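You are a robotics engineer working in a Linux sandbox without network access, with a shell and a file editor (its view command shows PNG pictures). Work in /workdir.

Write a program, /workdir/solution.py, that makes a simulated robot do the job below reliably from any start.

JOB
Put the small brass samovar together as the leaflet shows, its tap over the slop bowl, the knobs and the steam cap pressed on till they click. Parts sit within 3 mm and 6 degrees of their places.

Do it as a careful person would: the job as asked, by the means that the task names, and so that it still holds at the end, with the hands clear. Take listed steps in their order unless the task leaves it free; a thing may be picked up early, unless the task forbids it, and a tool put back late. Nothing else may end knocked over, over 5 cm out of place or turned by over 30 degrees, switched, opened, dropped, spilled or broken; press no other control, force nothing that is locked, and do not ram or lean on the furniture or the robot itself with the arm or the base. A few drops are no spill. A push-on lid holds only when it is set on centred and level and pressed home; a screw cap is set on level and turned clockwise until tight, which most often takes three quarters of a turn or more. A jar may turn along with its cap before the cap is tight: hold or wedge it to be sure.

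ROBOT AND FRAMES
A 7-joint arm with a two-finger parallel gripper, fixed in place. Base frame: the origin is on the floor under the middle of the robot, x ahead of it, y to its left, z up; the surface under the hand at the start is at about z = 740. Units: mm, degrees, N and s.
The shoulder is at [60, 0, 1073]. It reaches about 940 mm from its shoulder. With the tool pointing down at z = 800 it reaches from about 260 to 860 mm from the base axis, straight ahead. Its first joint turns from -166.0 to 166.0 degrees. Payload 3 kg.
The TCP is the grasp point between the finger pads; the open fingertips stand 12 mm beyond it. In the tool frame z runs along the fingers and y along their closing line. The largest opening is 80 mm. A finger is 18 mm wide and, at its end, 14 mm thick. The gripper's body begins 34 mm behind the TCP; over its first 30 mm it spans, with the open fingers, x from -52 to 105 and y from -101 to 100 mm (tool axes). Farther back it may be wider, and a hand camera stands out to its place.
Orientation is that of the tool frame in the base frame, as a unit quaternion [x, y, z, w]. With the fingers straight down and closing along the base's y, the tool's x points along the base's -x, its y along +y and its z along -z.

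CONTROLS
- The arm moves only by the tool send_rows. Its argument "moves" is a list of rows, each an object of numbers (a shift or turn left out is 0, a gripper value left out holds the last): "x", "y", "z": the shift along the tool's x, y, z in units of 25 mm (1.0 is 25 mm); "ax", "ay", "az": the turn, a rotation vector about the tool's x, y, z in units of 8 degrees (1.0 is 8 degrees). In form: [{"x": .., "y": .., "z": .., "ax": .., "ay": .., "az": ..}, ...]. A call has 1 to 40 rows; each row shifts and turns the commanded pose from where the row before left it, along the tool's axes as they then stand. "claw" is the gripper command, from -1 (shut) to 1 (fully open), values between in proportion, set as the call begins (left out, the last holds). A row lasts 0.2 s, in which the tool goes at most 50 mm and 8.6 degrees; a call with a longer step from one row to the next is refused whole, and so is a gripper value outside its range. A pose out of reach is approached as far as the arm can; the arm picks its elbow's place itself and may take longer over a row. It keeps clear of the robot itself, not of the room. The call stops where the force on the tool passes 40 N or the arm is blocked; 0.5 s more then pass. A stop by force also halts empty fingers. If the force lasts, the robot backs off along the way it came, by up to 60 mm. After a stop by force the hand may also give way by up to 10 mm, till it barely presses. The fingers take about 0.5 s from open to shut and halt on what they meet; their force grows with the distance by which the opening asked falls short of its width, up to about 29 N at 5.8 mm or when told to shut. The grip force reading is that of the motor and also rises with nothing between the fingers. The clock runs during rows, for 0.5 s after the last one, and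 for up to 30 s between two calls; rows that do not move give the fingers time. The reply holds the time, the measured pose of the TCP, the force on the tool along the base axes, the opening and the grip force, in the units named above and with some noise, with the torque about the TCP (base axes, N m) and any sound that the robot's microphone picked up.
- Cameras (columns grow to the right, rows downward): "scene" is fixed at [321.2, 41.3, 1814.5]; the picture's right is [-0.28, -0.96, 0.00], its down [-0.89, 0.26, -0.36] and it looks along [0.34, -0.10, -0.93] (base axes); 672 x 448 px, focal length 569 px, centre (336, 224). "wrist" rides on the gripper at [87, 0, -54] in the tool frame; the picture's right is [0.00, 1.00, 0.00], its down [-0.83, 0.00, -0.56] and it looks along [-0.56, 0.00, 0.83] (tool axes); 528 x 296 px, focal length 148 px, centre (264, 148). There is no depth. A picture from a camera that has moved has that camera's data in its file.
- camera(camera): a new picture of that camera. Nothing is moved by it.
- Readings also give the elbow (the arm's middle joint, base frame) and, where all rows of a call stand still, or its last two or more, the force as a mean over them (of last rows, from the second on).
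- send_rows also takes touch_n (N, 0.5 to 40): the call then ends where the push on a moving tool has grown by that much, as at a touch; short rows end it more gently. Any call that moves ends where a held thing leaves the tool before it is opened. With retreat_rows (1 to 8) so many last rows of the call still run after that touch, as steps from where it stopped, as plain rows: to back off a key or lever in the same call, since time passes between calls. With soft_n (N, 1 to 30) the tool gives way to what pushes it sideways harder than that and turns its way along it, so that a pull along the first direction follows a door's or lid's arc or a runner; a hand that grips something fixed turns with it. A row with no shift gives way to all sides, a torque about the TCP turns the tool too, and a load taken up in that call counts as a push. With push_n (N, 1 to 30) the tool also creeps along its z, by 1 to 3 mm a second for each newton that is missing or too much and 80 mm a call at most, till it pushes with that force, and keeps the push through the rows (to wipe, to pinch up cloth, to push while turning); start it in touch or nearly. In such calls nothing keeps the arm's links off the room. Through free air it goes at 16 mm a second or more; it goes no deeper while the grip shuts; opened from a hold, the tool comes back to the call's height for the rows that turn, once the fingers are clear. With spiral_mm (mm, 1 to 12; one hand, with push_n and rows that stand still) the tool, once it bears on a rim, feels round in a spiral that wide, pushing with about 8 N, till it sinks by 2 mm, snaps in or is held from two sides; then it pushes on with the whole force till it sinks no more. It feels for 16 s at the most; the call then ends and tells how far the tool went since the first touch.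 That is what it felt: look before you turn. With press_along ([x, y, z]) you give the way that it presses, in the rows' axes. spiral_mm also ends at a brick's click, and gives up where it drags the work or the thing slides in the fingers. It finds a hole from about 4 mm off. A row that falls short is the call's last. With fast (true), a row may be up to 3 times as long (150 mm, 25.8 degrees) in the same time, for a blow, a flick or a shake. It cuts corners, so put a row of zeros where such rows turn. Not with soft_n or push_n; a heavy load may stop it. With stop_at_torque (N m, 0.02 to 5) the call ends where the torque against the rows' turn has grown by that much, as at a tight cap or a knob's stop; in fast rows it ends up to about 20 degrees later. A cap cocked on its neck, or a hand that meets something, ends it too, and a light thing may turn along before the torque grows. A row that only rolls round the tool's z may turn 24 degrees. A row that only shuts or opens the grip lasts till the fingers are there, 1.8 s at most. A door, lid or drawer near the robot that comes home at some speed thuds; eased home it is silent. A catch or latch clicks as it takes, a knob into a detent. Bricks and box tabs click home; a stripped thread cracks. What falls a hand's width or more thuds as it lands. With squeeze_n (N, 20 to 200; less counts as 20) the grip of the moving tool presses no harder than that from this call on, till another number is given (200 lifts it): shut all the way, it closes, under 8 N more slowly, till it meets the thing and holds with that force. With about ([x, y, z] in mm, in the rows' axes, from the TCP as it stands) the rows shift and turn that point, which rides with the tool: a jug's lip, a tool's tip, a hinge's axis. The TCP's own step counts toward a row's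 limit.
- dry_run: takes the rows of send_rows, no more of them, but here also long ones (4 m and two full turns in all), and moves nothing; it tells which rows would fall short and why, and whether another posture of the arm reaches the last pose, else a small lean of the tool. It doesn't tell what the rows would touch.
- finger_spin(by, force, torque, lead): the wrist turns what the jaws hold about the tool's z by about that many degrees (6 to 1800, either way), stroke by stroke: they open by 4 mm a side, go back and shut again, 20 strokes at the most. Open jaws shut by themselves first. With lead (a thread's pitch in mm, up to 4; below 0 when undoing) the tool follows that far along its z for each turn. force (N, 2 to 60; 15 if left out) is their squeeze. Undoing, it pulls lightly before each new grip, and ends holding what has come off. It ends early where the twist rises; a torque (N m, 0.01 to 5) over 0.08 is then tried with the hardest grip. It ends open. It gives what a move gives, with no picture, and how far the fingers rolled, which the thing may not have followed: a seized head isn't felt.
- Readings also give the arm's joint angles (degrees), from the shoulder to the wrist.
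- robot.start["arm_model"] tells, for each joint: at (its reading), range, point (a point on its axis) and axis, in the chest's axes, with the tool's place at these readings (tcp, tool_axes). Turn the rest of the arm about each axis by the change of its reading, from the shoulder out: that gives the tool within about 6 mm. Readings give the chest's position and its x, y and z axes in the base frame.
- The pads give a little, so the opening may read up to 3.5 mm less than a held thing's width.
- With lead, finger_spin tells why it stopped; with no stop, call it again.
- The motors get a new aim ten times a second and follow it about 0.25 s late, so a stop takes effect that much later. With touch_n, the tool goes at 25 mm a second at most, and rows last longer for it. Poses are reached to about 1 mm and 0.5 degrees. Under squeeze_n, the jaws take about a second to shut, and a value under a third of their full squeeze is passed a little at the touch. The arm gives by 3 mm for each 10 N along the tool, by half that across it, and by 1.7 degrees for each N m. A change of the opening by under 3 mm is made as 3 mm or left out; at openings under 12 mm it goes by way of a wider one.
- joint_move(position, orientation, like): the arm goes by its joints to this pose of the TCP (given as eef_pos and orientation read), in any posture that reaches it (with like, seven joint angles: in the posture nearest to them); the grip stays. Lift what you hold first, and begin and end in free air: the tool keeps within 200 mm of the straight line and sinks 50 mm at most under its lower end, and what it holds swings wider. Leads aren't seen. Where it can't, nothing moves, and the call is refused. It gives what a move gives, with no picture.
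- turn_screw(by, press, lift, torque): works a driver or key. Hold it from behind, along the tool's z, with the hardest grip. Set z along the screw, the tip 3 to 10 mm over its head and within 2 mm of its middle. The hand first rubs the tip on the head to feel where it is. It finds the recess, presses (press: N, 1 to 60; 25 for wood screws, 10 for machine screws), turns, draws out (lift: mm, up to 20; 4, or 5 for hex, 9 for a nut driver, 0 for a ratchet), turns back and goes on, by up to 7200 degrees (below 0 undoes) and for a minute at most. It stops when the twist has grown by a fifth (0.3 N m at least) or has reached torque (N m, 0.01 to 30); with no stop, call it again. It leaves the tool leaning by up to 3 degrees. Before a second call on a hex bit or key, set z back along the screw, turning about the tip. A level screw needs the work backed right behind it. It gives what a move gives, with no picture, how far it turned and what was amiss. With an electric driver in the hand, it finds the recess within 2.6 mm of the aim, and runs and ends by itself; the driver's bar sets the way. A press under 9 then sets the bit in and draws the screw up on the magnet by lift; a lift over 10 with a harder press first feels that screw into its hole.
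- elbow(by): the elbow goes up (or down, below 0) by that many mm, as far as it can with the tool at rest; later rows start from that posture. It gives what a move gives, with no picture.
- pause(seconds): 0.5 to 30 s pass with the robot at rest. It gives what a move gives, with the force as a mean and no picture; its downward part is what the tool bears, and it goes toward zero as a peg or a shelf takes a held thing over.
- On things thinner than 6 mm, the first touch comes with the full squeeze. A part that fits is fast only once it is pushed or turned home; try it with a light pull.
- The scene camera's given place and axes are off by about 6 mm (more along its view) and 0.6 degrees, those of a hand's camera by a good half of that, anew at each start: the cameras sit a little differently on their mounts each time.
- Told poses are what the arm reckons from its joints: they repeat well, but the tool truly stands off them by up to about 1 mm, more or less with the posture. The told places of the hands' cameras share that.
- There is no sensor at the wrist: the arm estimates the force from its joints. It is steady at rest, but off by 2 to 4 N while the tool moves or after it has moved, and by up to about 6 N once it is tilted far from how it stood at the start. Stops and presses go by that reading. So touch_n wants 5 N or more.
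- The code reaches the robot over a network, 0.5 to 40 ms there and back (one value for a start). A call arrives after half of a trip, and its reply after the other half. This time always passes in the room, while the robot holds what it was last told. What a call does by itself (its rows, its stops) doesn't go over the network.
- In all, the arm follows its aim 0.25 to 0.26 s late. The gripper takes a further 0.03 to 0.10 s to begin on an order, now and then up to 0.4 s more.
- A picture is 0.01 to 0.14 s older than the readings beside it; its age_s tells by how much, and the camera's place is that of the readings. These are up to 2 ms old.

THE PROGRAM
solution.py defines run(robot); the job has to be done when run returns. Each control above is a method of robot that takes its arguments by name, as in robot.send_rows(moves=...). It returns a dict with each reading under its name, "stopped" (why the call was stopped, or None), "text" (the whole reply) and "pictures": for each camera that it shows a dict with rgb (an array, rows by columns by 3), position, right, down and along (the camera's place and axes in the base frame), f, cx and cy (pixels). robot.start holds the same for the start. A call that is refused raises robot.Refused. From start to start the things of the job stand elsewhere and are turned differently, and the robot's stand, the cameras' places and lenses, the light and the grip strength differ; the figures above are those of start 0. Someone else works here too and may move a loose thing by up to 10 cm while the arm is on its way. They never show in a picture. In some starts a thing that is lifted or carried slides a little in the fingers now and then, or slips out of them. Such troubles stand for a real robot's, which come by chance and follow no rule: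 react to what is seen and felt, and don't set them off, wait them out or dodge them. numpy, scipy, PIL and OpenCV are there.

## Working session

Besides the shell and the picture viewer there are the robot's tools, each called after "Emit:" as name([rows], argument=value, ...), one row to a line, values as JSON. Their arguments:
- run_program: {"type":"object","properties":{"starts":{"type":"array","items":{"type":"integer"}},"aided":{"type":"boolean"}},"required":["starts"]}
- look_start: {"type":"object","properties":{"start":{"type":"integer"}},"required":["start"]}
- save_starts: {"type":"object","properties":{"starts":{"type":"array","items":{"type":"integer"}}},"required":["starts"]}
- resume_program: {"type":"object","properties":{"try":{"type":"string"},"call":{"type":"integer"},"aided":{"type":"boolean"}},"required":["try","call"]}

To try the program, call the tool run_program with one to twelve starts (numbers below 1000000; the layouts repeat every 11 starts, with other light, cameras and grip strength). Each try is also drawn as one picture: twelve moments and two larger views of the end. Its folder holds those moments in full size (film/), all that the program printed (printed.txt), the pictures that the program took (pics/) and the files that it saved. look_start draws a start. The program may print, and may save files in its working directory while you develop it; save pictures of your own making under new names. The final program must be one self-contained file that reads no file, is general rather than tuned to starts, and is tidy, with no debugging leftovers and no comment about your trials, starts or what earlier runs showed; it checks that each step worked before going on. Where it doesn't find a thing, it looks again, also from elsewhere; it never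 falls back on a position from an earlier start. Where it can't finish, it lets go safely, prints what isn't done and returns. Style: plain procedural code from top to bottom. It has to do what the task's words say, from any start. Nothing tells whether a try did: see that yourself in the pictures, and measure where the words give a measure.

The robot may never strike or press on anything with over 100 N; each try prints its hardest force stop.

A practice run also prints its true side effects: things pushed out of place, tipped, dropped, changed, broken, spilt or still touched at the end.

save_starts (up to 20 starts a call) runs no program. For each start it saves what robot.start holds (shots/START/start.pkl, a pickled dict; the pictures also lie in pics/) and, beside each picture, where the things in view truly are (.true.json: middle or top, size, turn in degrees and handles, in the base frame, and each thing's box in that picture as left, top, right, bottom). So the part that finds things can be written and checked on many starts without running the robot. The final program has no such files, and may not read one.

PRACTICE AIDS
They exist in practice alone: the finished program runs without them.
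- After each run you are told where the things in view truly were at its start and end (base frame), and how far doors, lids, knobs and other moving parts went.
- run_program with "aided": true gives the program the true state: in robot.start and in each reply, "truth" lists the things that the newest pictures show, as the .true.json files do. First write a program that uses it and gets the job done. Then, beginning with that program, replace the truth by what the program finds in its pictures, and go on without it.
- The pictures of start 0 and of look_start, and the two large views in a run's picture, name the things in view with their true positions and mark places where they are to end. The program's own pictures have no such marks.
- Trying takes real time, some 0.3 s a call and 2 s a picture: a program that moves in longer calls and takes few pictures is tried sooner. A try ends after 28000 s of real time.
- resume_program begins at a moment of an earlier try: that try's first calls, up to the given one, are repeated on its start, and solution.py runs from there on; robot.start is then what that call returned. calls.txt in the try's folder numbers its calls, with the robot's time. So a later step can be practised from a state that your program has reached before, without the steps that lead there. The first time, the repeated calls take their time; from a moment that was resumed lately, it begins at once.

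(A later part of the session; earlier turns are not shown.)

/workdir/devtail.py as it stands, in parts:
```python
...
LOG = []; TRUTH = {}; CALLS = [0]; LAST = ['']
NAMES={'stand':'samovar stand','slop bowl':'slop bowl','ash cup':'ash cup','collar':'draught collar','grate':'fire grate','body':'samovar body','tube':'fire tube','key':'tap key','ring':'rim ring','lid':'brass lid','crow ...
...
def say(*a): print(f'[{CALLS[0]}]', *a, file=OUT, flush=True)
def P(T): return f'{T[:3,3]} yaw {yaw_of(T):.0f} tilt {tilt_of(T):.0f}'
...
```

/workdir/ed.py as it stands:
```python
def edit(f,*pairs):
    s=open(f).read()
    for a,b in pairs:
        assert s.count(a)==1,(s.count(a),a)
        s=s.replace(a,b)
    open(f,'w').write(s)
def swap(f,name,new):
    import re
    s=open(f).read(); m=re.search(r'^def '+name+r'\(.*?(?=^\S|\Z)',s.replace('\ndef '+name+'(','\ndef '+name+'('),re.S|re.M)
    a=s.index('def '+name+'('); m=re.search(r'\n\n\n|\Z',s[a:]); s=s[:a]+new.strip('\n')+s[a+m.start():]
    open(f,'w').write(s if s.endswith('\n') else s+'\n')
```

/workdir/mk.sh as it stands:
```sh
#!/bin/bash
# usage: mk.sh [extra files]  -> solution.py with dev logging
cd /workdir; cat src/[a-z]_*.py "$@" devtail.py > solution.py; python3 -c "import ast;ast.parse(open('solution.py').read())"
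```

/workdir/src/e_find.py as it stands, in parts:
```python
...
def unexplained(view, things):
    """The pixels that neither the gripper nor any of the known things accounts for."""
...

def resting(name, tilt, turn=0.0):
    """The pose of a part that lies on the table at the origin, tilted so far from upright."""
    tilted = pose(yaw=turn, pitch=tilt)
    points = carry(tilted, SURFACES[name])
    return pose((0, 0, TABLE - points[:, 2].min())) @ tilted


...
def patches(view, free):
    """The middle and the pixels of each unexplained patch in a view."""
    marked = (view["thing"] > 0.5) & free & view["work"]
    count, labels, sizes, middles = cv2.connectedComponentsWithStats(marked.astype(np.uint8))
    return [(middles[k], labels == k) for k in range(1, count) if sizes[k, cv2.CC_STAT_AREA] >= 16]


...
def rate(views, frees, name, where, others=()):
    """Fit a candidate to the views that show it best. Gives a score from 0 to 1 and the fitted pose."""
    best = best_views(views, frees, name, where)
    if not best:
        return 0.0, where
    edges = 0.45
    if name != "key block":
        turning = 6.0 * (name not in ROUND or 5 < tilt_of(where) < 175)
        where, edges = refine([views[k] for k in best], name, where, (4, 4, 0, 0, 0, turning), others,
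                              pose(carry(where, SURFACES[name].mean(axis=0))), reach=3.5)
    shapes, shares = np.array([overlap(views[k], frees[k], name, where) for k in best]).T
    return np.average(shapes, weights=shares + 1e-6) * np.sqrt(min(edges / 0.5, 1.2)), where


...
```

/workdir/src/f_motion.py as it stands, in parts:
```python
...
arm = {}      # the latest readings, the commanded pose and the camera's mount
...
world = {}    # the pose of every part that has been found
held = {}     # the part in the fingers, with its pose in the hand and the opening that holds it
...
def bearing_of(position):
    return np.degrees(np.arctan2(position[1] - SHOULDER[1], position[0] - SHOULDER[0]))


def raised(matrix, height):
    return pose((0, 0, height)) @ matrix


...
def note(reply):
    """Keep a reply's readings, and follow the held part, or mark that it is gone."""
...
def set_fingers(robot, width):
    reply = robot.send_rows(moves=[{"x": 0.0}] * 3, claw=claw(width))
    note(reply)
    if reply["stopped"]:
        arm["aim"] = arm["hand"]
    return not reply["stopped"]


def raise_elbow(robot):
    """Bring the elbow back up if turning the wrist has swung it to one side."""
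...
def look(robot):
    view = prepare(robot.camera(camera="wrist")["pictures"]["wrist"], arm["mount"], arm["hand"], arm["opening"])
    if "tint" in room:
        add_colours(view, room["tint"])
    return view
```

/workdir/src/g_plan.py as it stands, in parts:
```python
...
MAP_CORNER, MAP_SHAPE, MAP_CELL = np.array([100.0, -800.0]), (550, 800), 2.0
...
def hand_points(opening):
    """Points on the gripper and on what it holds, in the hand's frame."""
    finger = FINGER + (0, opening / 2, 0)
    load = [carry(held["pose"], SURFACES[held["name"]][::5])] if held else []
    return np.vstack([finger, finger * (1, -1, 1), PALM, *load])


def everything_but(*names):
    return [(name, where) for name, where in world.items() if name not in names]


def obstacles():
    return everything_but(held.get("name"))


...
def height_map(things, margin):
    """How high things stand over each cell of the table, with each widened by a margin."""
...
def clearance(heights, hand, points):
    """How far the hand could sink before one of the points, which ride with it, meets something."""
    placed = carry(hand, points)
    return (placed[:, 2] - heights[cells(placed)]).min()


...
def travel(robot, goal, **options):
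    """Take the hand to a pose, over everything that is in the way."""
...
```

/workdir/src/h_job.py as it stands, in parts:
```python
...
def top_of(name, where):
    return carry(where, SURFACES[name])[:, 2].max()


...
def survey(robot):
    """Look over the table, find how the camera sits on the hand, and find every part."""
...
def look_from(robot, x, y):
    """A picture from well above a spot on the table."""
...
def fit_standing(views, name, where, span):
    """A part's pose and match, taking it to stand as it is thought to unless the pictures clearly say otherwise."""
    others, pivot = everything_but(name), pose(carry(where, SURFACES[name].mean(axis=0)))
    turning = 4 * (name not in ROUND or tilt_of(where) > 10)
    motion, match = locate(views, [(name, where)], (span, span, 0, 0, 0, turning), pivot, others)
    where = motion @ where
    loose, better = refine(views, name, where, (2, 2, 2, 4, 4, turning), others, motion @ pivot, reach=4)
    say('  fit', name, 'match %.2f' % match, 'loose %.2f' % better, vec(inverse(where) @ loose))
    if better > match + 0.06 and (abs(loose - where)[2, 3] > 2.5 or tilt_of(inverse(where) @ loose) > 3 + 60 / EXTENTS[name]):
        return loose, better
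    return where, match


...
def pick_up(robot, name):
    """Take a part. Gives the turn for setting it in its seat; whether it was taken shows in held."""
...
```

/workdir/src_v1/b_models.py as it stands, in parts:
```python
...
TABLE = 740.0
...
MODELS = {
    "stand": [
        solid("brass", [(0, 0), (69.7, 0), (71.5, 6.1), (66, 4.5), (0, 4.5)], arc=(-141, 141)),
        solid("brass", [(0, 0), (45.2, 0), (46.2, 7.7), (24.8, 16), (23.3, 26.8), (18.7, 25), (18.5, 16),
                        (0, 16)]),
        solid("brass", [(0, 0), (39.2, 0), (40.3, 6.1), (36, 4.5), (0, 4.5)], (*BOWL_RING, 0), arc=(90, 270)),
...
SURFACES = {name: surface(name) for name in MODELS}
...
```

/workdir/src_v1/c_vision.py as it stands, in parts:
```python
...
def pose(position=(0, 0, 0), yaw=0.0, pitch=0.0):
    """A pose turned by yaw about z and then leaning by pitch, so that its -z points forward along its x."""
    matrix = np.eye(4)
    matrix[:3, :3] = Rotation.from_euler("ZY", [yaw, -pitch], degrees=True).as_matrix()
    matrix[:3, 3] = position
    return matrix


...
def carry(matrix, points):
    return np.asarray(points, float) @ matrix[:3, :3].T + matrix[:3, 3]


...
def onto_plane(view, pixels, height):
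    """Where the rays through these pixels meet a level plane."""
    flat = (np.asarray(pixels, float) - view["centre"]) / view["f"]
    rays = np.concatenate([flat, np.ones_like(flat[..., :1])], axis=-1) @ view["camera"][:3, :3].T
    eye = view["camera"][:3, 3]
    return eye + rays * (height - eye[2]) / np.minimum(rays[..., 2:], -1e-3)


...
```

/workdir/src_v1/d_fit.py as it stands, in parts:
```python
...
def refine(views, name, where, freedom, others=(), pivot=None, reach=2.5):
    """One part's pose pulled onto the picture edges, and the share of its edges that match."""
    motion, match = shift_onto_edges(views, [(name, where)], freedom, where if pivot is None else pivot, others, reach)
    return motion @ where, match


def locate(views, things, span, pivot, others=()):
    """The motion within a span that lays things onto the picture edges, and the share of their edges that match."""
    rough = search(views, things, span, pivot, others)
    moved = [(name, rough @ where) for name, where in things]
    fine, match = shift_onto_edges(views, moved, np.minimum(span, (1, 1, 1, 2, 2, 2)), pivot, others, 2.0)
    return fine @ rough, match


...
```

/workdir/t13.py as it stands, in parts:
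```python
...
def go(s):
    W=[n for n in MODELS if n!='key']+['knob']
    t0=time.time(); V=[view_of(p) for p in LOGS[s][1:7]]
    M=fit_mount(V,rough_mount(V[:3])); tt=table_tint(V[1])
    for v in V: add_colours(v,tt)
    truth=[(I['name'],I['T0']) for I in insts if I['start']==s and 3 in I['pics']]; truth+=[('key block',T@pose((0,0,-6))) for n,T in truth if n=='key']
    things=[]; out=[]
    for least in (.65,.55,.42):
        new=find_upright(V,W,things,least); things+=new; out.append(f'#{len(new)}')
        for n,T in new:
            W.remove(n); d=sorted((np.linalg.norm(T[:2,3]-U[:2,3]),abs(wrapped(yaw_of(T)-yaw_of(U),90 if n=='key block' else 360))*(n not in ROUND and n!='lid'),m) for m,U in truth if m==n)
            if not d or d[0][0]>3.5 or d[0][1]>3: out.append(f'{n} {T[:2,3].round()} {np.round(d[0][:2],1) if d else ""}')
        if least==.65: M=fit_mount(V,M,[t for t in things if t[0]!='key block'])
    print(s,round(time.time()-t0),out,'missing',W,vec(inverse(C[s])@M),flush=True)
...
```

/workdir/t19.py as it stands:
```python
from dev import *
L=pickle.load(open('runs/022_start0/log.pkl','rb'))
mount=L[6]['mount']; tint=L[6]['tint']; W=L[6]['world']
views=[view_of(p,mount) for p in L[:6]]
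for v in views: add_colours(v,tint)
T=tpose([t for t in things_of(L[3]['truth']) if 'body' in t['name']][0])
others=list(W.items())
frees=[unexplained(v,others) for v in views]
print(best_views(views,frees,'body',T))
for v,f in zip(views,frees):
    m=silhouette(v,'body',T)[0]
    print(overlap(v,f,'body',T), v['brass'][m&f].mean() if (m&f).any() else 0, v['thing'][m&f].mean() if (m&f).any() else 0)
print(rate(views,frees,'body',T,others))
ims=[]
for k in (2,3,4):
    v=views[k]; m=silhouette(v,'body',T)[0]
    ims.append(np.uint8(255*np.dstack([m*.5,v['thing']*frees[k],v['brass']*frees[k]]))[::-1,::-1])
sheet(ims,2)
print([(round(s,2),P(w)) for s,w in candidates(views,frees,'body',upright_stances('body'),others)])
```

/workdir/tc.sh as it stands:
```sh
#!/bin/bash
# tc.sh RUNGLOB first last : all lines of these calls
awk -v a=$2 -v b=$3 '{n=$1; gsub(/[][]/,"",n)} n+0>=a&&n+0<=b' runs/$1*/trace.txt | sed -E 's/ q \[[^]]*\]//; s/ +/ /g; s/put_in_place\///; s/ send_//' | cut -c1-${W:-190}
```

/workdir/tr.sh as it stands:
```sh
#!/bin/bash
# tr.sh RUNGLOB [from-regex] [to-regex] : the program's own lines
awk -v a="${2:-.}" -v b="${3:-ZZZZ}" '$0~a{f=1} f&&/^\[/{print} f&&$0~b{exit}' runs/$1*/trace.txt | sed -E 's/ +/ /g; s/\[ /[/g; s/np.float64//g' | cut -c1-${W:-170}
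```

```bash
cd /workdir && W=260 ./tc.sh 022_start4 48 66; W=260 ./tc.sh 022_start4 222 250; grep -c . runs/022_start4/trace.txt; grep -h "set_fingers.*STOP" runs/0[12]*/trace.txt | cut -c1-200
```

```text
 [48] picture 17 put_in_place
[48] fit slop bowl match 0.41 loose 0.56 [ 0.6 0.2 -1.1 0.2 0.2 0. ]
[48] placed slop bowl [ 0.2 -0.2 0. ] match 0.41 err [0.7 0.5 0. ]
[48] plan collar cost 0.00 ('[464.1 249.8 778. ] yaw 30 tilt 0', 330)
 [49] pick_up/travel {'claw': 0.98} t 97.3 [463.4, 249.3, 853.7] F [0.0, 1.5, -1.9] w 79.8 0.1 
 [50] pick_up/raise_elbow elbow {'by': 150} t 98.2 [463.4, 249.3, 853.7] F [0.0, 1.6, -1.9] w 79.8 0.0 ['out of reach, approached as far as the arm can: row 1']
 [51] picture 18 pick_up
[51] fit collar match 0.41 loose 0.43 [-0.2 -0.5 1.6 0.3 -0.4 0. ]
[51] sight collar [464.5 250.1 740. ] yaw -0 tilt 0 match 0.41 shape 0.81 err [-0.5 1.1 0. ]
 [52] pick_up t 100.1 [463.9, 249.8, 808.5] F [0.2, -0.2, -3.3] w 79.8 0.0 
 [53] picture 19 pick_up
[53] fit collar match 0.36 loose 0.40 [-0.2 -0.3 0.8 0.2 -0.2 0. ]
[53] sight collar [464.7 250. 740. ] yaw -0 tilt 0 match 0.36 shape 0.91 err [-0.3 1. 0. ]
 [54] pick_up t 101.2 [464.4, 249.5, 802.6] F [0.3, 1.3, -2.5] w 79.8 0.0 
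 [55] pick_up {'touch_n': 9} t 103.1 [464.6, 249.6, 778.6] F [0.5, 0.5, -2.3] w 79.8 0.1 
 [56] pick_up/set_fingers {'claw': -1.0} t 104.0 [464.6, 249.5, 778.5] F [-0.5, 0.6, -1.4] w 58.5 30.4 STOP stopped in row 1: the force on the tool passed its limit at 40 N (the readings are from af 
 [57] pick_up/set_fingers {'claw': 0.98} t 105.3 [464.6, 249.5, 778.5] F [0.7, 1.6, -2.9] w 79.5 0.1 
 [58] pick_up t 106.6 [464.6, 249.6, 808.3] F [-0.3, 1.0, -2.3] w 79.5 0.0 
[58] plan collar cost 0.00 ('[464.7 250. 778. ] yaw 30 tilt 0', 330)
 [59] pick_up/travel {'claw': 0.98} t 109.2 [465.1, 250.2, 853.3] F [0.6, 1.3, -2.3] w 79.5 0.1 
 [60] pick_up/raise_elbow elbow {'by': 150} t 110.1 [465.1, 250.2, 853.3] F [0.5, 1.4, -2.2] w 79.5 0.0 ['out of reach, approached as far as the arm can: row 1']
 [61] picture 20 pick_up
[61] fit collar match 0.36 loose 0.45 [-0.3 -0.4 1.6 0.3 -0.3 0. ]
[61] sight collar [464.8 250. 740. ] yaw -0 tilt 0 match 0.36 shape 0.80 err [-0.2 -0. 0. ]
 [62] pick_up t 112.0 [464.7, 249.7, 808.4] F [0.3, 1.1, -3.3] w 79.5 0.1 
 [63] picture 21 pick_up
[63] fit collar match 0.34 loose 0.41 [-0.3 -0.2 1. 0.2 -0.3 0. ]
[63] sight collar [465.1 249.8 740. ] yaw -0 tilt 0 match 0.34 shape 0.90 err [ 0.1 -0.2 0. ]
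 [64] pick_up t 113.1 [465.2, 250.1, 802.0] F [0.4, 1.2, -2.7] w 79.5 0.0 
 [65] pick_up {'touch_n': 9} t 115.0 [464.7, 250.3, 777.8] F [0.8, 2.8, -2.0] w 79.5 0.0 
 [66] pick_up/set_fingers {'claw': -1.0} t 116.3 [464.8, 250.2, 777.7] F [0.9, 2.2, -2.3] w 58.5 29.8 
 [222] picture 67 pick_up
[222] fit knob match 0.63 loose 0.69 [ 0.8 -0.4 -0.8 -0.8 -1. 0. ]
[222] sight knob [ 483.2 -168. 740. ] yaw -0 tilt 0 match 0.63 shape 0.77 err [-0.8 0. 0. ]
 [223] pick_up t 378.6 [482.6, -168.2, 786.1] F [1.4, 2.0, -3.4] w 37.8 0.1 
 [224] picture 68 pick_up
[224] fit knob match 0.62 loose 0.67 [ 0.7 -0.3 -0.5 -0.7 -1. 0. ]
[224] sight knob [ 483.3 -168. 740. ] yaw -0 tilt 0 match 0.62 shape 0.88 err [-0.7 -0. 0. ]
 [225] pick_up t 379.7 [483.4, -168.5, 779.8] F [0.7, 1.0, -3.1] w 37.8 0.0 
 [226] pick_up {'touch_n': 9} t 381.5 [483.6, -168.2, 758.9] F [1.5, 2.6, -1.2] w 37.8 0.1 
 [227] pick_up/set_fingers {'claw': -1.0} t 382.8 [483.7, -168.1, 759.0] F [1.3, 1.3, -2.3] w 17.4 29.7 
 [228] picture 69 pick_up
[228] gripped knob 17.4 match 0.46 [-0.5 -0.2 -0. 0.2 0. -0.1] err [ 0.1 -0.2 0. ]
 [229] pick_up t 383.9 [483.6, -168.3, 766.7] F [0.7, 1.5, -3.3] w 17.4 30.0 
 [230] set_in t 392.5 [592.9, 147.7, 783.9] F [0.7, 1.8, -1.8] w 17.4 30.2 
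 [231] set_in t 394.3 [648.2, 134.5, 882.3] F [1.8, 2.1, -2.2] w 0.0 23.3 STOP stopped in row 8: the held thing left the tool; the commanded pose is now the measured one 
 [232] set_in/raise_elbow elbow {'by': 150} t 395.1 [648.2, 134.4, 882.3] F [1.7, 1.2, -2.7] w 0.0 23.5 ['out of reach, approached as far as the arm can: row 1']
[232] DROPPED knob [647.8 134.9 863.3] yaw -58 tilt 0
 [233] set_fingers {'claw': 1.0} t 396.6 [648.1, 134.4, 882.3] F [1.7, 1.4, -2.6] w 80.1 0.0 
 [234] search_for/look_from/travel t 401.0 [657.1, 135.0, 929.9] F [0.3, 1.6, -1.9] w 80.1 0.0 
 [235] picture 70 search_for/look_from
 [236] search_for/look_from/travel t 403.9 [607.7, 224.8, 929.8] F [-0.2, -0.1, -1.8] w 80.1 0.0 
 [237] picture 71 search_for/look_from
[237] search knob [(np.float64(0.49), '[541.3 300.2 740. ] yaw -0 tilt 0')]
 [238] search_for/look_from/travel t 407.2 [607.3, 45.4, 930.2] F [0.5, -0.2, -2.5] w 80.1 0.1 
 [239] picture 72 search_for/look_from
[239] search knob [(np.float64(0.43), '[541.2 300.1 740. ] yaw -0 tilt 0'), (np.float64(0.43), '[542.1 298.5 740. ] yaw -0 tilt 0'), (np.float64(0.43), '[542.1 298.5 740. ] yaw -0 tilt 0')]
 [240] search_for/look_from/travel t 411.4 [559.9, -280.2, 930.0] F [0.2, 0.9, -3.5] w 80.1 0.0 
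 [241] picture 73 search_for/look_from
[241] search knob [(np.float64(0.43), '[541.2 300.1 740. ] yaw -0 tilt 0'), (np.float64(0.43), '[542.1 298.5 740. ] yaw -0 tilt 0'), (np.float64(0.43), '[542.1 298.5 740. ] yaw -0 tilt 0')]
 [242] search_for/look_from/travel t 415.5 [560.1, -0.2, 930.0] F [0.5, 1.3, -3.2] w 80.1 0.1 
 [243] picture 74 search_for/look_from
[243] search knob [(np.float64(0.38), '[541.6 297.1 740. ] yaw -0 tilt 0'), (np.float64(0.38), '[540.7 300.3 740. ] yaw -0 tilt 0'), (np.float64(0.36), '[540.4 300.3 740. ] yaw -0 tilt 0')]
 [244] search_for/look_from/travel t 419.5 [560.3, 280.0, 929.8] F [0.9, 1.4, -2.4] w 80.1 0.0 
 [245] picture 75 search_for/look_from
[245] search knob [(np.float64(0.42), '[538.7 301.8 740. ] yaw -0 tilt 0'), (np.float64(0.4), '[539.4 300.8 740. ] yaw -0 tilt 0'), (np.float64(0.4), '[541.4 296.7 740. ] yaw -0 tilt 0')]
 [246] search_for/look_from/travel t 423.1 [770.3, 279.4, 929.9] F [0.7, 2.3, -2.6] w 80.1 0.0 
 [247] picture 76 search_for/look_from
[247] search knob [(np.float64(0.46), '[538.7 301.9 740. ] yaw -0 tilt 0')]
 [248] search_for/look_from/travel t 426.8 [780.7, -0.2, 953.2] F [1.4, 2.0, -3.0] w 80.1 0.1 
 [249] picture 77 search_for/look_from
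[249] search knob [(np.float64(0.46), '[538.7 301.9 740. ] yaw -0 tilt 0')]
 [250] search_for/look_from/travel t 430.8 [769.8, -279.7, 929.9] F [0.6, 1.0, -3.4] w 80.1 0.1 
427
   [210] pick_up/set_fingers send_ {'claw': 1.0} t 293.1 [840.7, -164.8, 762.6] F [0.9, 0.6, -1.6] w 67.2 q [-10, 68, -4, 59, 4, 45, 2] STOP stopped in row 1: the force on the tool passed its limit at
   [56] pick_up/set_fingers send_ {'claw': -1.0} t 104.0 [464.6, 249.5, 778.5] F [-0.5, 0.6, -1.4] w 58.5 30.4 q [19, 24, 11, 140, -15, 17, 12] STOP stopped in row 1: the force on the tool passed its 
```

```bash
cd /workdir && python3 - <<'E'
from ed import *
edit('src/e_find.py',
('''        where, edges = refine([views[k] for k in best], name, where, (4, 4, 0, 0, 0, turning), others,
                              pose(carry(where, SURFACES[name].mean(axis=0))), reach=3.5)
''','''        motion, edges = locate([views[k] for k in best], [(name, where)], (7, 7, 0, 0, 0, turning), middle_of(name, where), others)
        where = motion @ where
'''),
('''def resting(''','''def middle_of(name, where):
    """A level frame at the middle of a part."""
    return pose(carry(where, SURFACES[name].mean(axis=0)))


def resting('''))
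edit('src/h_job.py',('everything_but(name), pose(carry(where, SURFACES[name].mean(axis=0)))','everything_but(name), middle_of(name, where)'))
E
python3 t19.py | tail -1; sed -i "s/W=\[n for n in MODELS if n!='key'\]+\['knob'\]/W=[n for n in MODELS if n not in('key','second knob')]+['knob']/" t13.py; (python3 t13.py 11 12 13 14 15 16 > o1.txt 2>&1 &) ; python3 t13.py 17 18 19 20 21; sleep 20; cat o1.txt
```

```text
[(np.float64(0.63), '[860.   229.55 740.  ] yaw -9 tilt 0'), (np.float64(0.54), '[860.21 229.6  740.  ] yaw -121 tilt 0')]
17 56 ['#17', 'china lid [ 485. -273.] ', 'key block [528.  19.] [2.8 4. ]', 'tube [833. 394.] [3.7 0. ]', '#0', '#0'] missing [] [ 0.23  0.11  0.17 -0.13  0.    0.04]
18 47 ['#17', 'steam cap [ 474. -233.] ', '#0', '#0'] missing [] [-0.    0.06  0.16 -0.06  0.02 -0.02]
19 68 ['#6', 'key block [528. -20.] [2.9 4. ]', '#7', 'steam cap [ 502. -223.] ', '#4'] missing [] [ 0.28 -0.01 -0.12 -0.08 -0.11 -0.06]
20 54 ['#17', 'steam cap [ 586. -298.] ', '#0', '#0'] missing [] [ 0.07  0.28  0.2   0.09  0.01 -0.01]
21 51 ['#14', '#3', 'steam cap [ 530. -217.] ', '#0'] missing [] [ 0.16 -0.09  0.04  0.07 -0.02  0.  ]
11 54 ['#14', 'knob [ 471. -189.] [182.7   0. ]', '#3', 'key block [ 550. -100.] [1.5 4. ]', '#0'] missing [] [-0.31 -0.27 -0.04 -0.05  0.01  0.05]
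12 46 ['#17', 'steam cap [ 481. -264.] ', '#0', '#0'] missing [] [ 0.3   0.23  0.08  0.01 -0.02 -0.02]
13 52 ['#14', 'steam cap [ 575. -351.] ', '#3', '#0'] missing [] [ 0.28 -0.24  0.04  0.02  0.03  0.04]
14 69 ['#6', '#8', 'steam cap [ 648. -177.] ', '#3'] missing [] [0.34 0.35 0.32 0.02 0.01 0.1 ]
15 53 ['#17', 'knob [ 483. -168.] [155.3   0. ]', 'steam cap [ 588. -319.] ', '#0', '#0'] missing [] [-0.41 -0.13 -0.13 -0.07  0.03  0.04]
```

```bash
cd /workdir && ./mk.sh
```

```text
(no output)
```

Emit:
run_program(starts=[0,4], aided=true)

```text
start 0: the program ran to its end; ended at 581 s after 347 calls; force stops 0; side effects: none; picture: runs/023_start0/film.png
truly, at the start (base frame, mm): samovar stand middle [755.0, 3.0, 753.0], turned -100.0 degrees; slop bowl middle [536.0, 48.0, 753.0], turned -57.0 degrees; ash cup middle [545.0, 226.0, 751.0], turned -72.0 degrees; draught collar middle [677.0, 235.0, 762.0], turned -79.0 degrees; fire grate middle [575.0, 393.0, 751.0], turned -100.0 degrees; samovar body middle [835.0, 233.0, 788.0], turned -100.0 degrees; fire tube middle [698.0, 310.0, 808.0], turned -92.0 degrees; tap key middle [549.0, -101.0, 772.0], turned -86.0 degrees; rim ring middle [857.0, -187.0, 748.0], turned -91.0 degrees; brass lid middle [838.0, -335.0, 753.0], turned -65.0 degrees; samovar crown middle [737.0, -151.0, 760.0], turned -89.0 degrees; flowered teapot middle [688.0, -262.0, 768.0], turned -85.0 degrees; leaf sieve middle [717.0, -369.0, 760.0], turned -85.0 degrees; china lid middle [557.0, -360.0, 754.0], turned -92.0 degrees; lid knob middle [648.0, -146.0, 751.0], turned -59.0 degrees; lid knob middle [470.0, -189.0, 751.0], turned -96.0 degrees
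truly, at the end (base frame, mm): samovar stand middle [755.0, 3.0, 753.0], turned -100.0 degrees; slop bowl middle [688.0, 15.0, 757.0], turned -52.0 degrees; draught collar middle [792.0, -4.0, 778.0], turned -134.0 degrees; samovar body middle [766.0, 1.0, 838.0], turned -100.0 degrees; tap key middle [708.0, 12.0, 842.0], turned -100.0 degrees; rim ring middle [791.0, -4.0, 887.0], turned 94.0 degrees; brass lid middle [791.0, -5.0, 903.0], turned -99.0 degrees; samovar crown middle [791.0, -4.0, 936.0], turned -159.0 degrees; flowered teapot middle [791.0, -3.0, 974.0], turned -101.0 degrees; leaf sieve middle [789.0, -3.0, 992.0], turned -65.0 degrees; china lid middle [789.0, -2.0, 1019.0], turned -57.0 degrees; lid knob middle [784.0, -45.0, 912.0], turned 52.0 degrees; lid knob middle [797.0, 36.0, 912.0], turned -2.0 degrees; key block middle [549.0, -101.0, 753.0], turned -86.0 degrees

start 4: the program ran to its end; ended at 80 s after 30 calls; force stops 0; side effects: none; picture: runs/023_start4/film.png
truly, at the start (base frame, mm): samovar stand middle [713.0, 12.0, 753.0], turned -90.0 degrees; slop bowl middle [534.0, 45.0, 753.0], turned -121.0 degrees; ash cup middle [550.0, 252.0, 751.0], turned -117.0 degrees; draught collar middle [465.0, 249.0, 762.0], turned -129.0 degrees; fire grate middle [574.0, 439.0, 751.0], turned -67.0 degrees; samovar body middle [753.0, 223.0, 788.0], turned -85.0 degrees; fire tube middle [844.0, 363.0, 808.0], turned -93.0 degrees; tap key middle [534.0, -88.0, 772.0], turned -118.0 degrees; rim ring middle [840.0, -166.0, 748.0], turned -87.0 degrees; brass lid middle [834.0, -345.0, 753.0], turned -88.0 degrees; samovar crown middle [630.0, -126.0, 760.0], turned -60.0 degrees; flowered teapot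 middle [705.0, -258.0, 768.0], turned -87.0 degrees; leaf sieve middle [674.0, -432.0, 760.0], turned -105.0 degrees; china lid middle [532.0, -388.0, 754.0], turned -84.0 degrees; lid knob middle [628.0, -224.0, 751.0], turned -82.0 degrees; lid knob middle [484.0, -168.0, 751.0], turned -109.0 degrees
truly, at the end (base frame, mm): samovar stand middle [713.0, 12.0, 753.0], turned -90.0 degrees; slop bowl middle [534.0, 45.0, 753.0], turned -121.0 degrees; ash cup middle [750.0, 11.0, 767.0], turned -142.0 degrees; draught collar middle [465.0, 249.0, 762.0], turned -129.0 degrees; fire grate middle [574.0, 439.0, 751.0], turned -67.0 degrees; samovar body middle [753.0, 223.0, 788.0], turned -85.0 degrees; fire tube middle [844.0, 363.0, 808.0], turned -93.0 degrees; tap key middle [534.0, -88.0, 772.0], turned -118.0 degrees; rim ring middle [840.0, -166.0, 748.0], turned -87.0 degrees; brass lid middle [834.0, -345.0, 753.0], turned -88.0 degrees; samovar crown middle [630.0, -126.0, 760.0], turned -60.0 degrees; flowered teapot middle [705.0, -258.0, 768.0], turned -87.0 degrees; leaf sieve middle [674.0, -432.0, 760.0], turned -105.0 degrees; china lid middle [532.0, -388.0, 754.0], turned -84.0 degrees; lid knob middle [628.0, -224.0, 751.0], turned -82.0 degrees; lid knob middle [484.0, -168.0, 751.0], turned -109.0 degrees
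Not done: ash cup, slop bowl, collar, grate, body, key, tube, ring, lid, steam cap, knob, second knob, crown, teapot, sieve, china lid
```

```bash
cd /workdir; ./tr.sh 023_start4 | head -20; ./tr.sh 023_start0 'plan steam' | grep -v "in sight\|  fit"
```

```text
[12] survey [1.6 -1.8 3. 0.5 -0. 0. ] []
[12] plan ash cup cost 0.00 ('[550.6 252.1 763. ] yaw 30 tilt 0', 330)
[14] fit ash cup match 0.60 loose 0.63 [0.4 0.5 -0.6 0.9 -0.4 0. ]
[14] sight ash cup [550.1 252.3 740. ] yaw -0 tilt 0 match 0.60 shape 0.91 err [0.1 0.3 0. ]
[16] fit ash cup match 0.56 loose 0.56 [-0.1 -0.1 0.2 0.1 -0.1 0. ]
[16] sight ash cup [550.2 252.5 740. ] yaw -0 tilt 0 match 0.56 shape 0.93 err [0.2 0.5 0. ]
[20] gripped ash cup 33.9 match 0.53 [-0.3 -0. 0.1 -0.1 -0.1 -0.1] err [0.2 0.7 0. ]
[22] DROPPED ash cup [750.7 12.8 779.7] yaw -31 tilt 0
[27] search ash cup [((0.59), '[754. 11.5 740. ] yaw -0 tilt 0'), (0.0, '[621.2 -141.7 740. ] yaw -0 tilt 0')]
[29] search ash cup [((0.63), '[757.4 12.7 740. ] yaw -0 tilt 0'), ((0.42), '[748.5 13.2 740. ] yaw -0 tilt 0'), (0.0, '[615.8 -131.5 740. ] yaw -0 tilt 0')]
[29] plan ash cup cost inf False
[29] plan ash cup cost inf False
[29] plan ash cup cost inf False
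[30] END built 0 pictures 12 cpu 50
[173] plan steam cap cost 0.01 ('[541.1 -303.7 755. ] yaw -45 tilt 0', 60)
[175] fit steam cap match 0.34 loose 0.37 [-0.1 -0.3 0.2 -1.7 -2.5 0. ]
[175] sight steam cap [544.2 -303.8 740. ] yaw -0 tilt 0 match 0.34 shape 0.86 
[177] fit steam cap match 0.37 loose 0.44 [-0.2 0. 0.7 -3. -3.6 0. ]
[177] sight steam cap [544.2 -303.8 740. ] yaw -0 tilt 0 match 0.37 shape 0.84 
[181] gripped steam cap 15.2 match 0.27 [0.8 -0.4 -0.3 -0. 0.1 0.1] 
[185] held steam cap [-0.1 -1.3] across 1.2 match 0.31 [0.2 -1.4 -3.4] 0.35
[185] stack [0.1 -0.7 -0.2] match 0.40
[185] guide lid [-0.2 0.5 0.1] match 0.29 err [-0.1 -0.1 0. ] -0.3
[195] pressed True 17.6 [1.5 -0.3 -1.2]
[196] lowered (0, 0) [0.6 -0.3 0.4] -1.3
[200] fit steam cap match 0.35 loose 0.38 [0. 0.1 -0.1 0.7 -0.1 -0. ]
[200] placed steam cap [-1. -0.6 0. ] match 0.35 
[200] plan knob cost 0.28 ('[469.4 -188.8 759. ] yaw -30 tilt 0', 105)
[202] fit knob match 0.42 loose 0.53 [1.1 -0.6 -0.8 -1.2 -2.2 0. ]
[202] sight knob [469.3 -188.3 740. ] yaw -0 tilt 0 match 0.42 shape 0.71 err [-0.7 0.7 0. ]
[204] fit knob match 0.41 loose 0.51 [1.1 -0.6 -0.5 -1.3 -2.5 0. ]
[204] sight knob [469.6 -188.4 740. ] yaw -0 tilt 0 match 0.41 shape 0.86 err [-0.4 0.6 0. ]
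[208] gripped knob 17.4 match 0.41 [0.6 0.1 0.2 0. 0. -0.2] err [0.2 0.4 0. ]
[213] held knob [0.3 -1. ] across 0.7 match 0.48 [1.5 -1.6 2.5] 0.53
[213] stack [0.5 -1.4 0. ] match 0.39
[213] guide lid [0.3 -0.2 1.1] match 0.31 err [0.1 -0.3 -0. ] 0.9
[222] pressed True 15.5 [0.4 1.1 -1. ]
[223] lowered (0, 0) [-0.1 0.9 -0.9] 1.7
[227] fit knob match 0.29 loose 0.37 [0.1 -0.1 -0.8 -1.7 0.4 -0. ]
[227] placed knob [-0.4 -0.5 0. ] match 0.29 err [-1. -0.6 0.5]
[227] plan second knob cost 0.53 ('[647.4 -145.2 759. ] yaw -30 tilt 0', 120)
[229] fit second knob match 0.49 loose 0.56 [0.7 -0.7 -0.9 -1.3 -1.2 0. ]
[229] sight second knob [647.4 -145.1 740. ] yaw -0 tilt 0 match 0.49 shape 0.76 err [-0.6 0.9 0. ]
[231] fit second knob match 0.42 loose 0.51 [0.9 -0.8 -1.1 -2.6 -2.2 0. ]
[231] sight second knob [647.6 -145.7 740. ] yaw -0 tilt 0 match 0.42 shape 0.85 err [-0.4 0.3 0. ]
[235] gripped second knob 17.4 match 0.32 [-0.1 0. -0.5 -0.1 -0. 0.1] err [-0.1 0.3 0. ]
[239] held second knob [0. 0.5] across 0.4 match 0.36 [0.7 0.1 -0.2] 0.38
[239] stack [0.9 -2. 0.8] match 0.32
[239] guide lid [-1.5 1.4 -0.8] match 0.41 err [-0.7 -0.8 -0. ] 0.9
[241] SHORT (0, 0) [0.5 0.3 7.3] 8.3
[243] held second knob [-0.6 0.7] across 0.3 match 0.51 [-0.2 0.4 0.1] 0.48
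[243] stack [-0.1 1. 0. ] match 0.34
[243] guide lid [-0.2 0.9 -0.6] match 0.40 err [-0.8 0. -0. ] 0.3
[253] pressed True 23.1 [1.5 -0.6 -0.4]
[254] lowered (0, 0) [1.1 0. -0.4] 3.9
[258] fit second knob match 0.30 loose 0.42 [0.6 -0.8 -0.6 -1.6 -0.9 -0. ]
[258] placed second knob [0.3 -2.2 0. ] match 0.30 err [-0.8 -1.3 0.5]
[258] plan crown cost 1.24 ('[736.8 -151.8 776.6] yaw 75 tilt 4', 300)
[260] fit crown match 0.38 loose 0.40 [0.2 -0.7 0.6 -0.4 -0.6 0. ]
[260] sight crown [737.1 -151.5 740. ] yaw -0 tilt 0 match 0.38 shape 0.86 err [0.1 -0.5 0. ]
[262] fit crown match 0.38 loose 0.41 [-0.1 -0.6 0.6 -0.4 0. 0. ]
[262] sight crown [737.1 -151.3 740. ] yaw -0 tilt 0 match 0.38 shape 0.86 err [0.1 -0.3 0. ]
[266] gripped crown 58.5 match 0.40 [-0.2 0.6 0.1 0.1 -0.1 0.4] err [0. -0. 0.]
[269] held crown [-1.2 0.7] across 0.1 match 0.27 [-1.2 0.8 0.4] 0.28
[269] stack [-1.4 1.4 -1. ] match 0.31
[269] guide tube [2. 1.7 -0. ] match 0.31 err [3. -1.6 -0. ]
[271] lowered (0, 0) [0.9 0.5 0.1] 2.0
[275] fit crown match 0.28 loose 0.31 [-0.4 0. -0.3 -0.7 1.3 0. ]
[275] placed crown [0.7 0.5 0. ] match 0.28 err [0.3 1. 0. ]
[275] plan teapot cost 0.43 ('[688.5 -263.5 800. ] yaw -55 tilt 0', 0)
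[278] fit teapot match 0.30 loose 0.31 [-2.2 0.8 1.6 0.1 1.6 0.9]
[278] sight teapot [689.2 -263.3 740. ] yaw 5 tilt 0 match 0.30 shape 0.88 err [1.2 -1.3 0. ] -0.2
[280] fit teapot match 0.25 loose 0.31 [-1.4 2.1 1.7 0.4 0.3 0.7]
[280] sight teapot [688.9 -263.2 740. ] yaw 5 tilt 0 match 0.25 shape 0.89 err [0.9 -1.2 0. ] 0.3
[284] gripped teapot 47.0 match 0.24 [-0.8 -0.5 -0.4 -0.3 0.1 0.8] err [-0.5 -0.6 0. ] 0.8
[287] held teapot [-0.8 0.7] across 0.2 match 0.32 [-0.9 0.9 0.4] 0.34
[287] stack [-1.6 1.7 -0.6] match 0.28
[287] guide crown [-1.2 -0.9 -0. ] match 0.20 err [-2.2 3.7 -0. ]
[289] lowered (0, 0) [2.4 -0.5 -0. ] 2.9
[293] fit teapot match 0.30 loose 0.34 [-0.7 1.3 1.5 0.2 0.9 -0.2]
[293] placed teapot [2.1 -0.8 0. ] match 0.30 err [-0.3 -0.4 0. ] 0.5
[293] plan sieve cost 0.00 ('[717.3 -370.4 783. ] yaw -30 tilt 0', 45)
[295] fit sieve match 0.38 loose 0.48 [-1.1 -0.1 1.3 -0.6 0.3 0. ]
[295] sight sieve [717.4 -368.8 740. ] yaw -0 tilt 0 match 0.38 shape 0.84 err [0.4 0.2 0. ]
[297] fit sieve match 0.41 loose 0.47 [-0.6 0.1 0.7 -0.3 0.1 0. ]
[297] sight sieve [717.2 -369.1 740. ] yaw -0 tilt 0 match 0.41 shape 0.77 err [0.2 -0.1 0. ]
[301] gripped sieve 45.1 match 0.35 [-0.2 -0.2 0.4 -0.1 0.1 0.1] err [0.5 -0. 0. ]
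[305] held sieve [2.3 -3.3] across 1.6 match 0.24 [1.9 -2.4 2. ] 0.37
[305] SLID
[305] stack [-0.1 -0.2 0.2] match 0.33
[305] guide teapot [-0.1 1. -0.3] match 0.23 err [-0.2 0.6 0. ] 0.3
[307] lowered (0, 0) [0.7 -0.4 0.1] 1.7
[311] fit sieve match 0.24 loose 0.41 [-3.5 1.5 -0.8 2.1 5.5 0. ]
[311] placed sieve [-4.3 -2.8 -0.8] match 0.41 err [-3.9 -1.4 -0.8]
[311] plan sieve cost 2.21 ('[790.4 -3.3 1014.6] yaw 19 tilt 2', 30)
[313] fit sieve match 0.31 loose 0.39 [-1.3 0.7 0. 0.7 2.1 -0. ]
[313] sight sieve [786. -4.6 971.2] yaw 34 tilt 6 match 0.31 shape 0.56 err [-4. -1.6 -0.8]
[315] fit sieve match 0.32 loose 0.32 [-0.3 -0.2 0.1 -0.4 0.2 -0. ]
[315] sight sieve [785.8 -4.2 971.2] yaw 34 tilt 6 match 0.32 shape 0.48 err [-4.2 -1.2 -0.8]
[319] gripped sieve 44.4 match 0.26 [-0.8 -0.1 -0.1 -0.2 0. -0.2] err [-4.3 -1.6 -0.8]
[322] held sieve [4.2 -3.5] across 1.1 match 0.27 [3.1 -1.6 -4. ] 0.39
[322] TILTED
[322] stack [0.4 -0.4 -0.4] match 0.32
[322] guide teapot [-0. -0.1 0.3] match 0.23 err [-0.2 0.5 -0. ] 0.6
[324] lowered (0, 0) [0.2 0.1 -0.3] 1.4
[328] fit sieve match 0.28 loose 0.32 [-0.4 1.2 0.3 1.9 0.7 0. ]
[328] placed sieve [-1.8 -0.1 0. ] match 0.28 err [0. 0.8 0. ]
[328] plan china lid cost 0.00 ('[557.3 -360.5 768. ] yaw -30 tilt 0', 45)
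[330] fit china lid match 0.45 loose 0.64 [-0.5 0.1 1.4 -1.1 -0.3 0. ]
[330] sight china lid [556.9 -359.9 740. ] yaw -0 tilt 0 match 0.45 shape 0.95 err [-0.1 0.1 0. ]
[332] fit china lid match 0.46 loose 0.55 [0.3 -0.3 -0. -1. -1.5 0. ]
[332] sight china lid [556.9 -359.9 740. ] yaw -0 tilt 0 match 0.46 shape 0.94 err [-0.1 0.1 0. ]
[336] gripped china lid 13.7 match 0.43 [-0.5 -0.1 0.3 -0.1 -0. -0.1] err [-0.3 0.6 0. ]
[340] held china lid [-0.4 -0.5] across 0.6 match 0.35 [-0.5 -0.4 -0.2] 0.34
[340] stack [-0.1 -0.6 -0. ] match 0.35
[340] guide sieve [-0. -0.4 0. ] match 0.34 err [0.1 0.3 0. ]
[342] lowered (0, 0) [0.1 0.6 0.2] 1.0
[346] fit china lid match 0.35 loose 0.32 [-0.4 -0.5 -1.5 -1.5 0.1 -0. ]
[346] placed china lid [0.8 0.7 0. ] match 0.35 err [1. -0.1 0. ]
[347] END built 16 pictures 92 cpu 96
```

View /workdir/runs/023_start0/film.png

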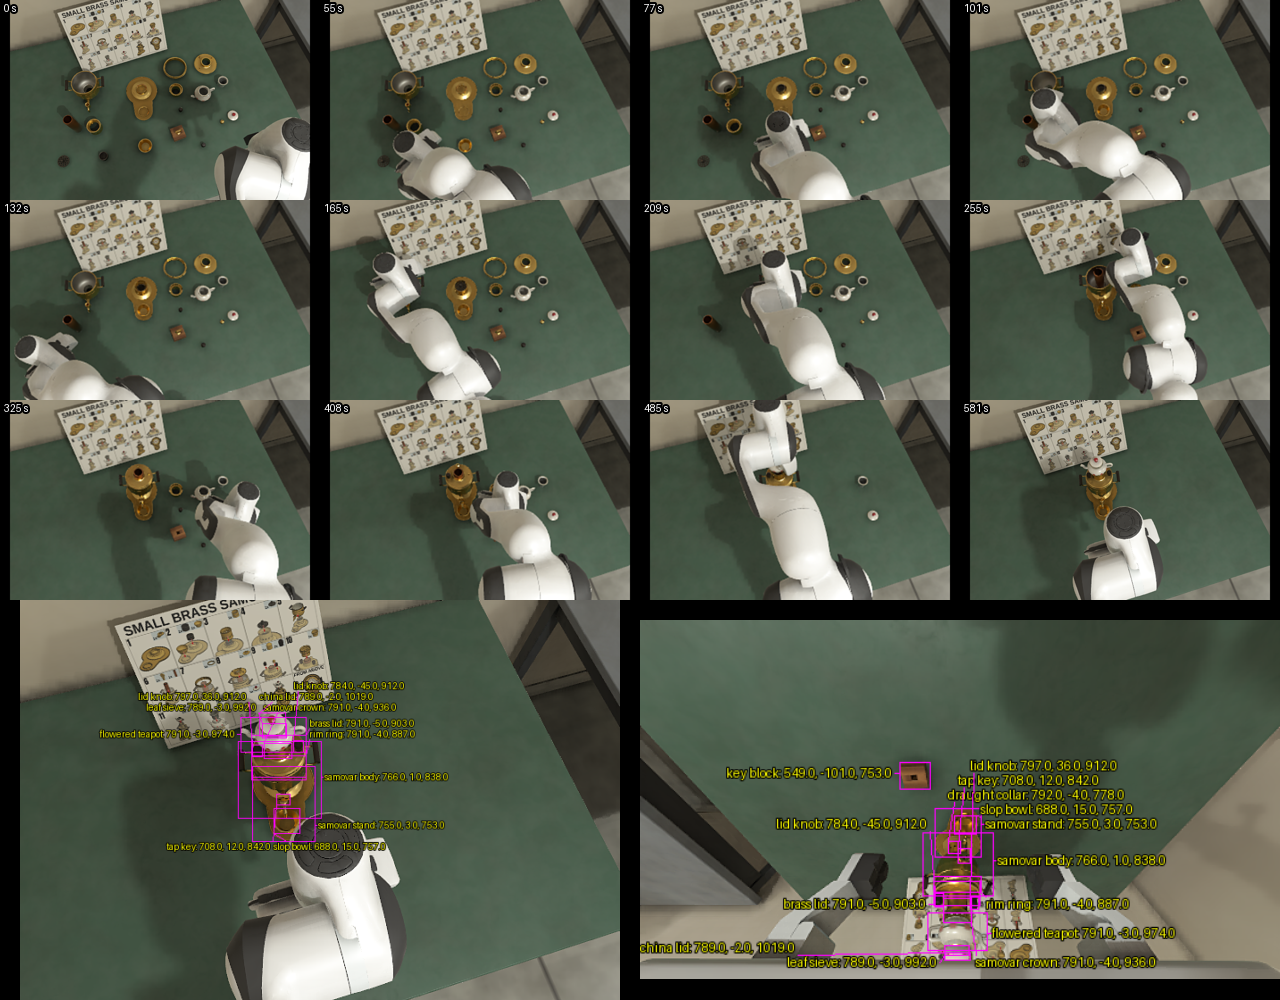

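```bash
cd /workdir && cp -r src src_v2 && cat > x4.py <<'E'

def run(robot):
    arm["mount"] = np.eye(4)
    note(robot.start)
    arm["aim"] = arm["hand"]
    survey(robot)
    rng = np.random.default_rng(int(world["stand"][0, 3] * 10))
    spots = []
    names = ["tube", "ash cup", "slop bowl", "collar", "grate", "key", "steam cap", "knob", "second knob", "crown", "teapot", "sieve", "china lid"]
    for name in names:
        for _ in range(3):
            if name in world: pick_up(robot, name)
            if held: break
        if not held: continue
        heights = height_map(obstacles(), 0)
        free = cv2.distanceTransform(np.uint8(heights <= TABLE), cv2.DIST_L2, 5) * MAP_CELL
        g = np.dstack(np.indices(MAP_SHAPE)) * MAP_CELL + MAP_CORNER
        free = np.minimum(free, 130) - np.linalg.norm(g - arm["hand"][:2, 3], axis=2) / 20
        free[(g[..., 0] < 420) | (np.hypot(g[..., 0], g[..., 1]) > 760) | (abs(g[..., 1]) > 400)] = -99
        x, y = g[np.unravel_index(free.argmax(), free.shape)]
        pitch = rng.choice([-60, -50, 45, 55])
        goal = pose((x, y, TABLE), bearing_of((x, y)) + rng.uniform(-70, 70), pitch)
        goal = raised(goal, -clearance(height_map(obstacles(), 12), goal, hand_points(80)) + rng.uniform(15, 130) * (name not in ("tube", "teapot")) + 10)
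        travel(robot, goal)
        held.clear(); set_fingers(robot, 80)
        say('RELEASED', name, P(world[name]))
        world.pop(name)
        note(robot.pause(seconds=2))
        spot = None
        for at in ((x + 10, y), (x - 40, y + 90), (x - 40, y - 90)):
            view = look_from(robot, *at)
            found = [(mask.sum() * view[MODELS[name][0]["colour"]][mask].mean() ** 3, onto_plane(view, middle, TABLE + 10)) for middle, mask in patches(view, unexplained(view, everything_but()))]
            found = [f for f in found if all(np.linalg.norm(f[1][:2] - s) > 45 for s in spots) and f[0] > 6 and f[1][0] < 880]
            if found and spot is None: spot = max(found, key=lambda f: f[0] / (60 + np.linalg.norm(f[1][:2] - (x, y))) ** 2)[1][:2]
        say('SPOT', name, spot, TRUTH.get(NAMES[name]))
        if spot is None: continue
        spots.append(spot)
        world[name] = pose((*spot, TABLE - 90 * (name == "tube")))
        for turn in (-75, 30, 135):
            hand = pose((*spot, TABLE), bearing_of(spot) + turn) @ pose((20, 0, 0))
            hand = raised(hand, max(top_of(name, world[name]) - TABLE + 25, 60 * (name in ("tube", "collar", "crown", "teapot", "slop bowl")) + 25, 10 - clearance(height_map(obstacles(), 10), hand, hand_points(80))))
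            travel(robot, hand); raise_elbow(robot)
            look(robot); LOG[-1]["tag"] = "close " + name; LOG[-1]["spot"] = spot
        world["key block" if 0 else name] = world[name]
E
./mk.sh x4.py
```

```text
(no output)
```

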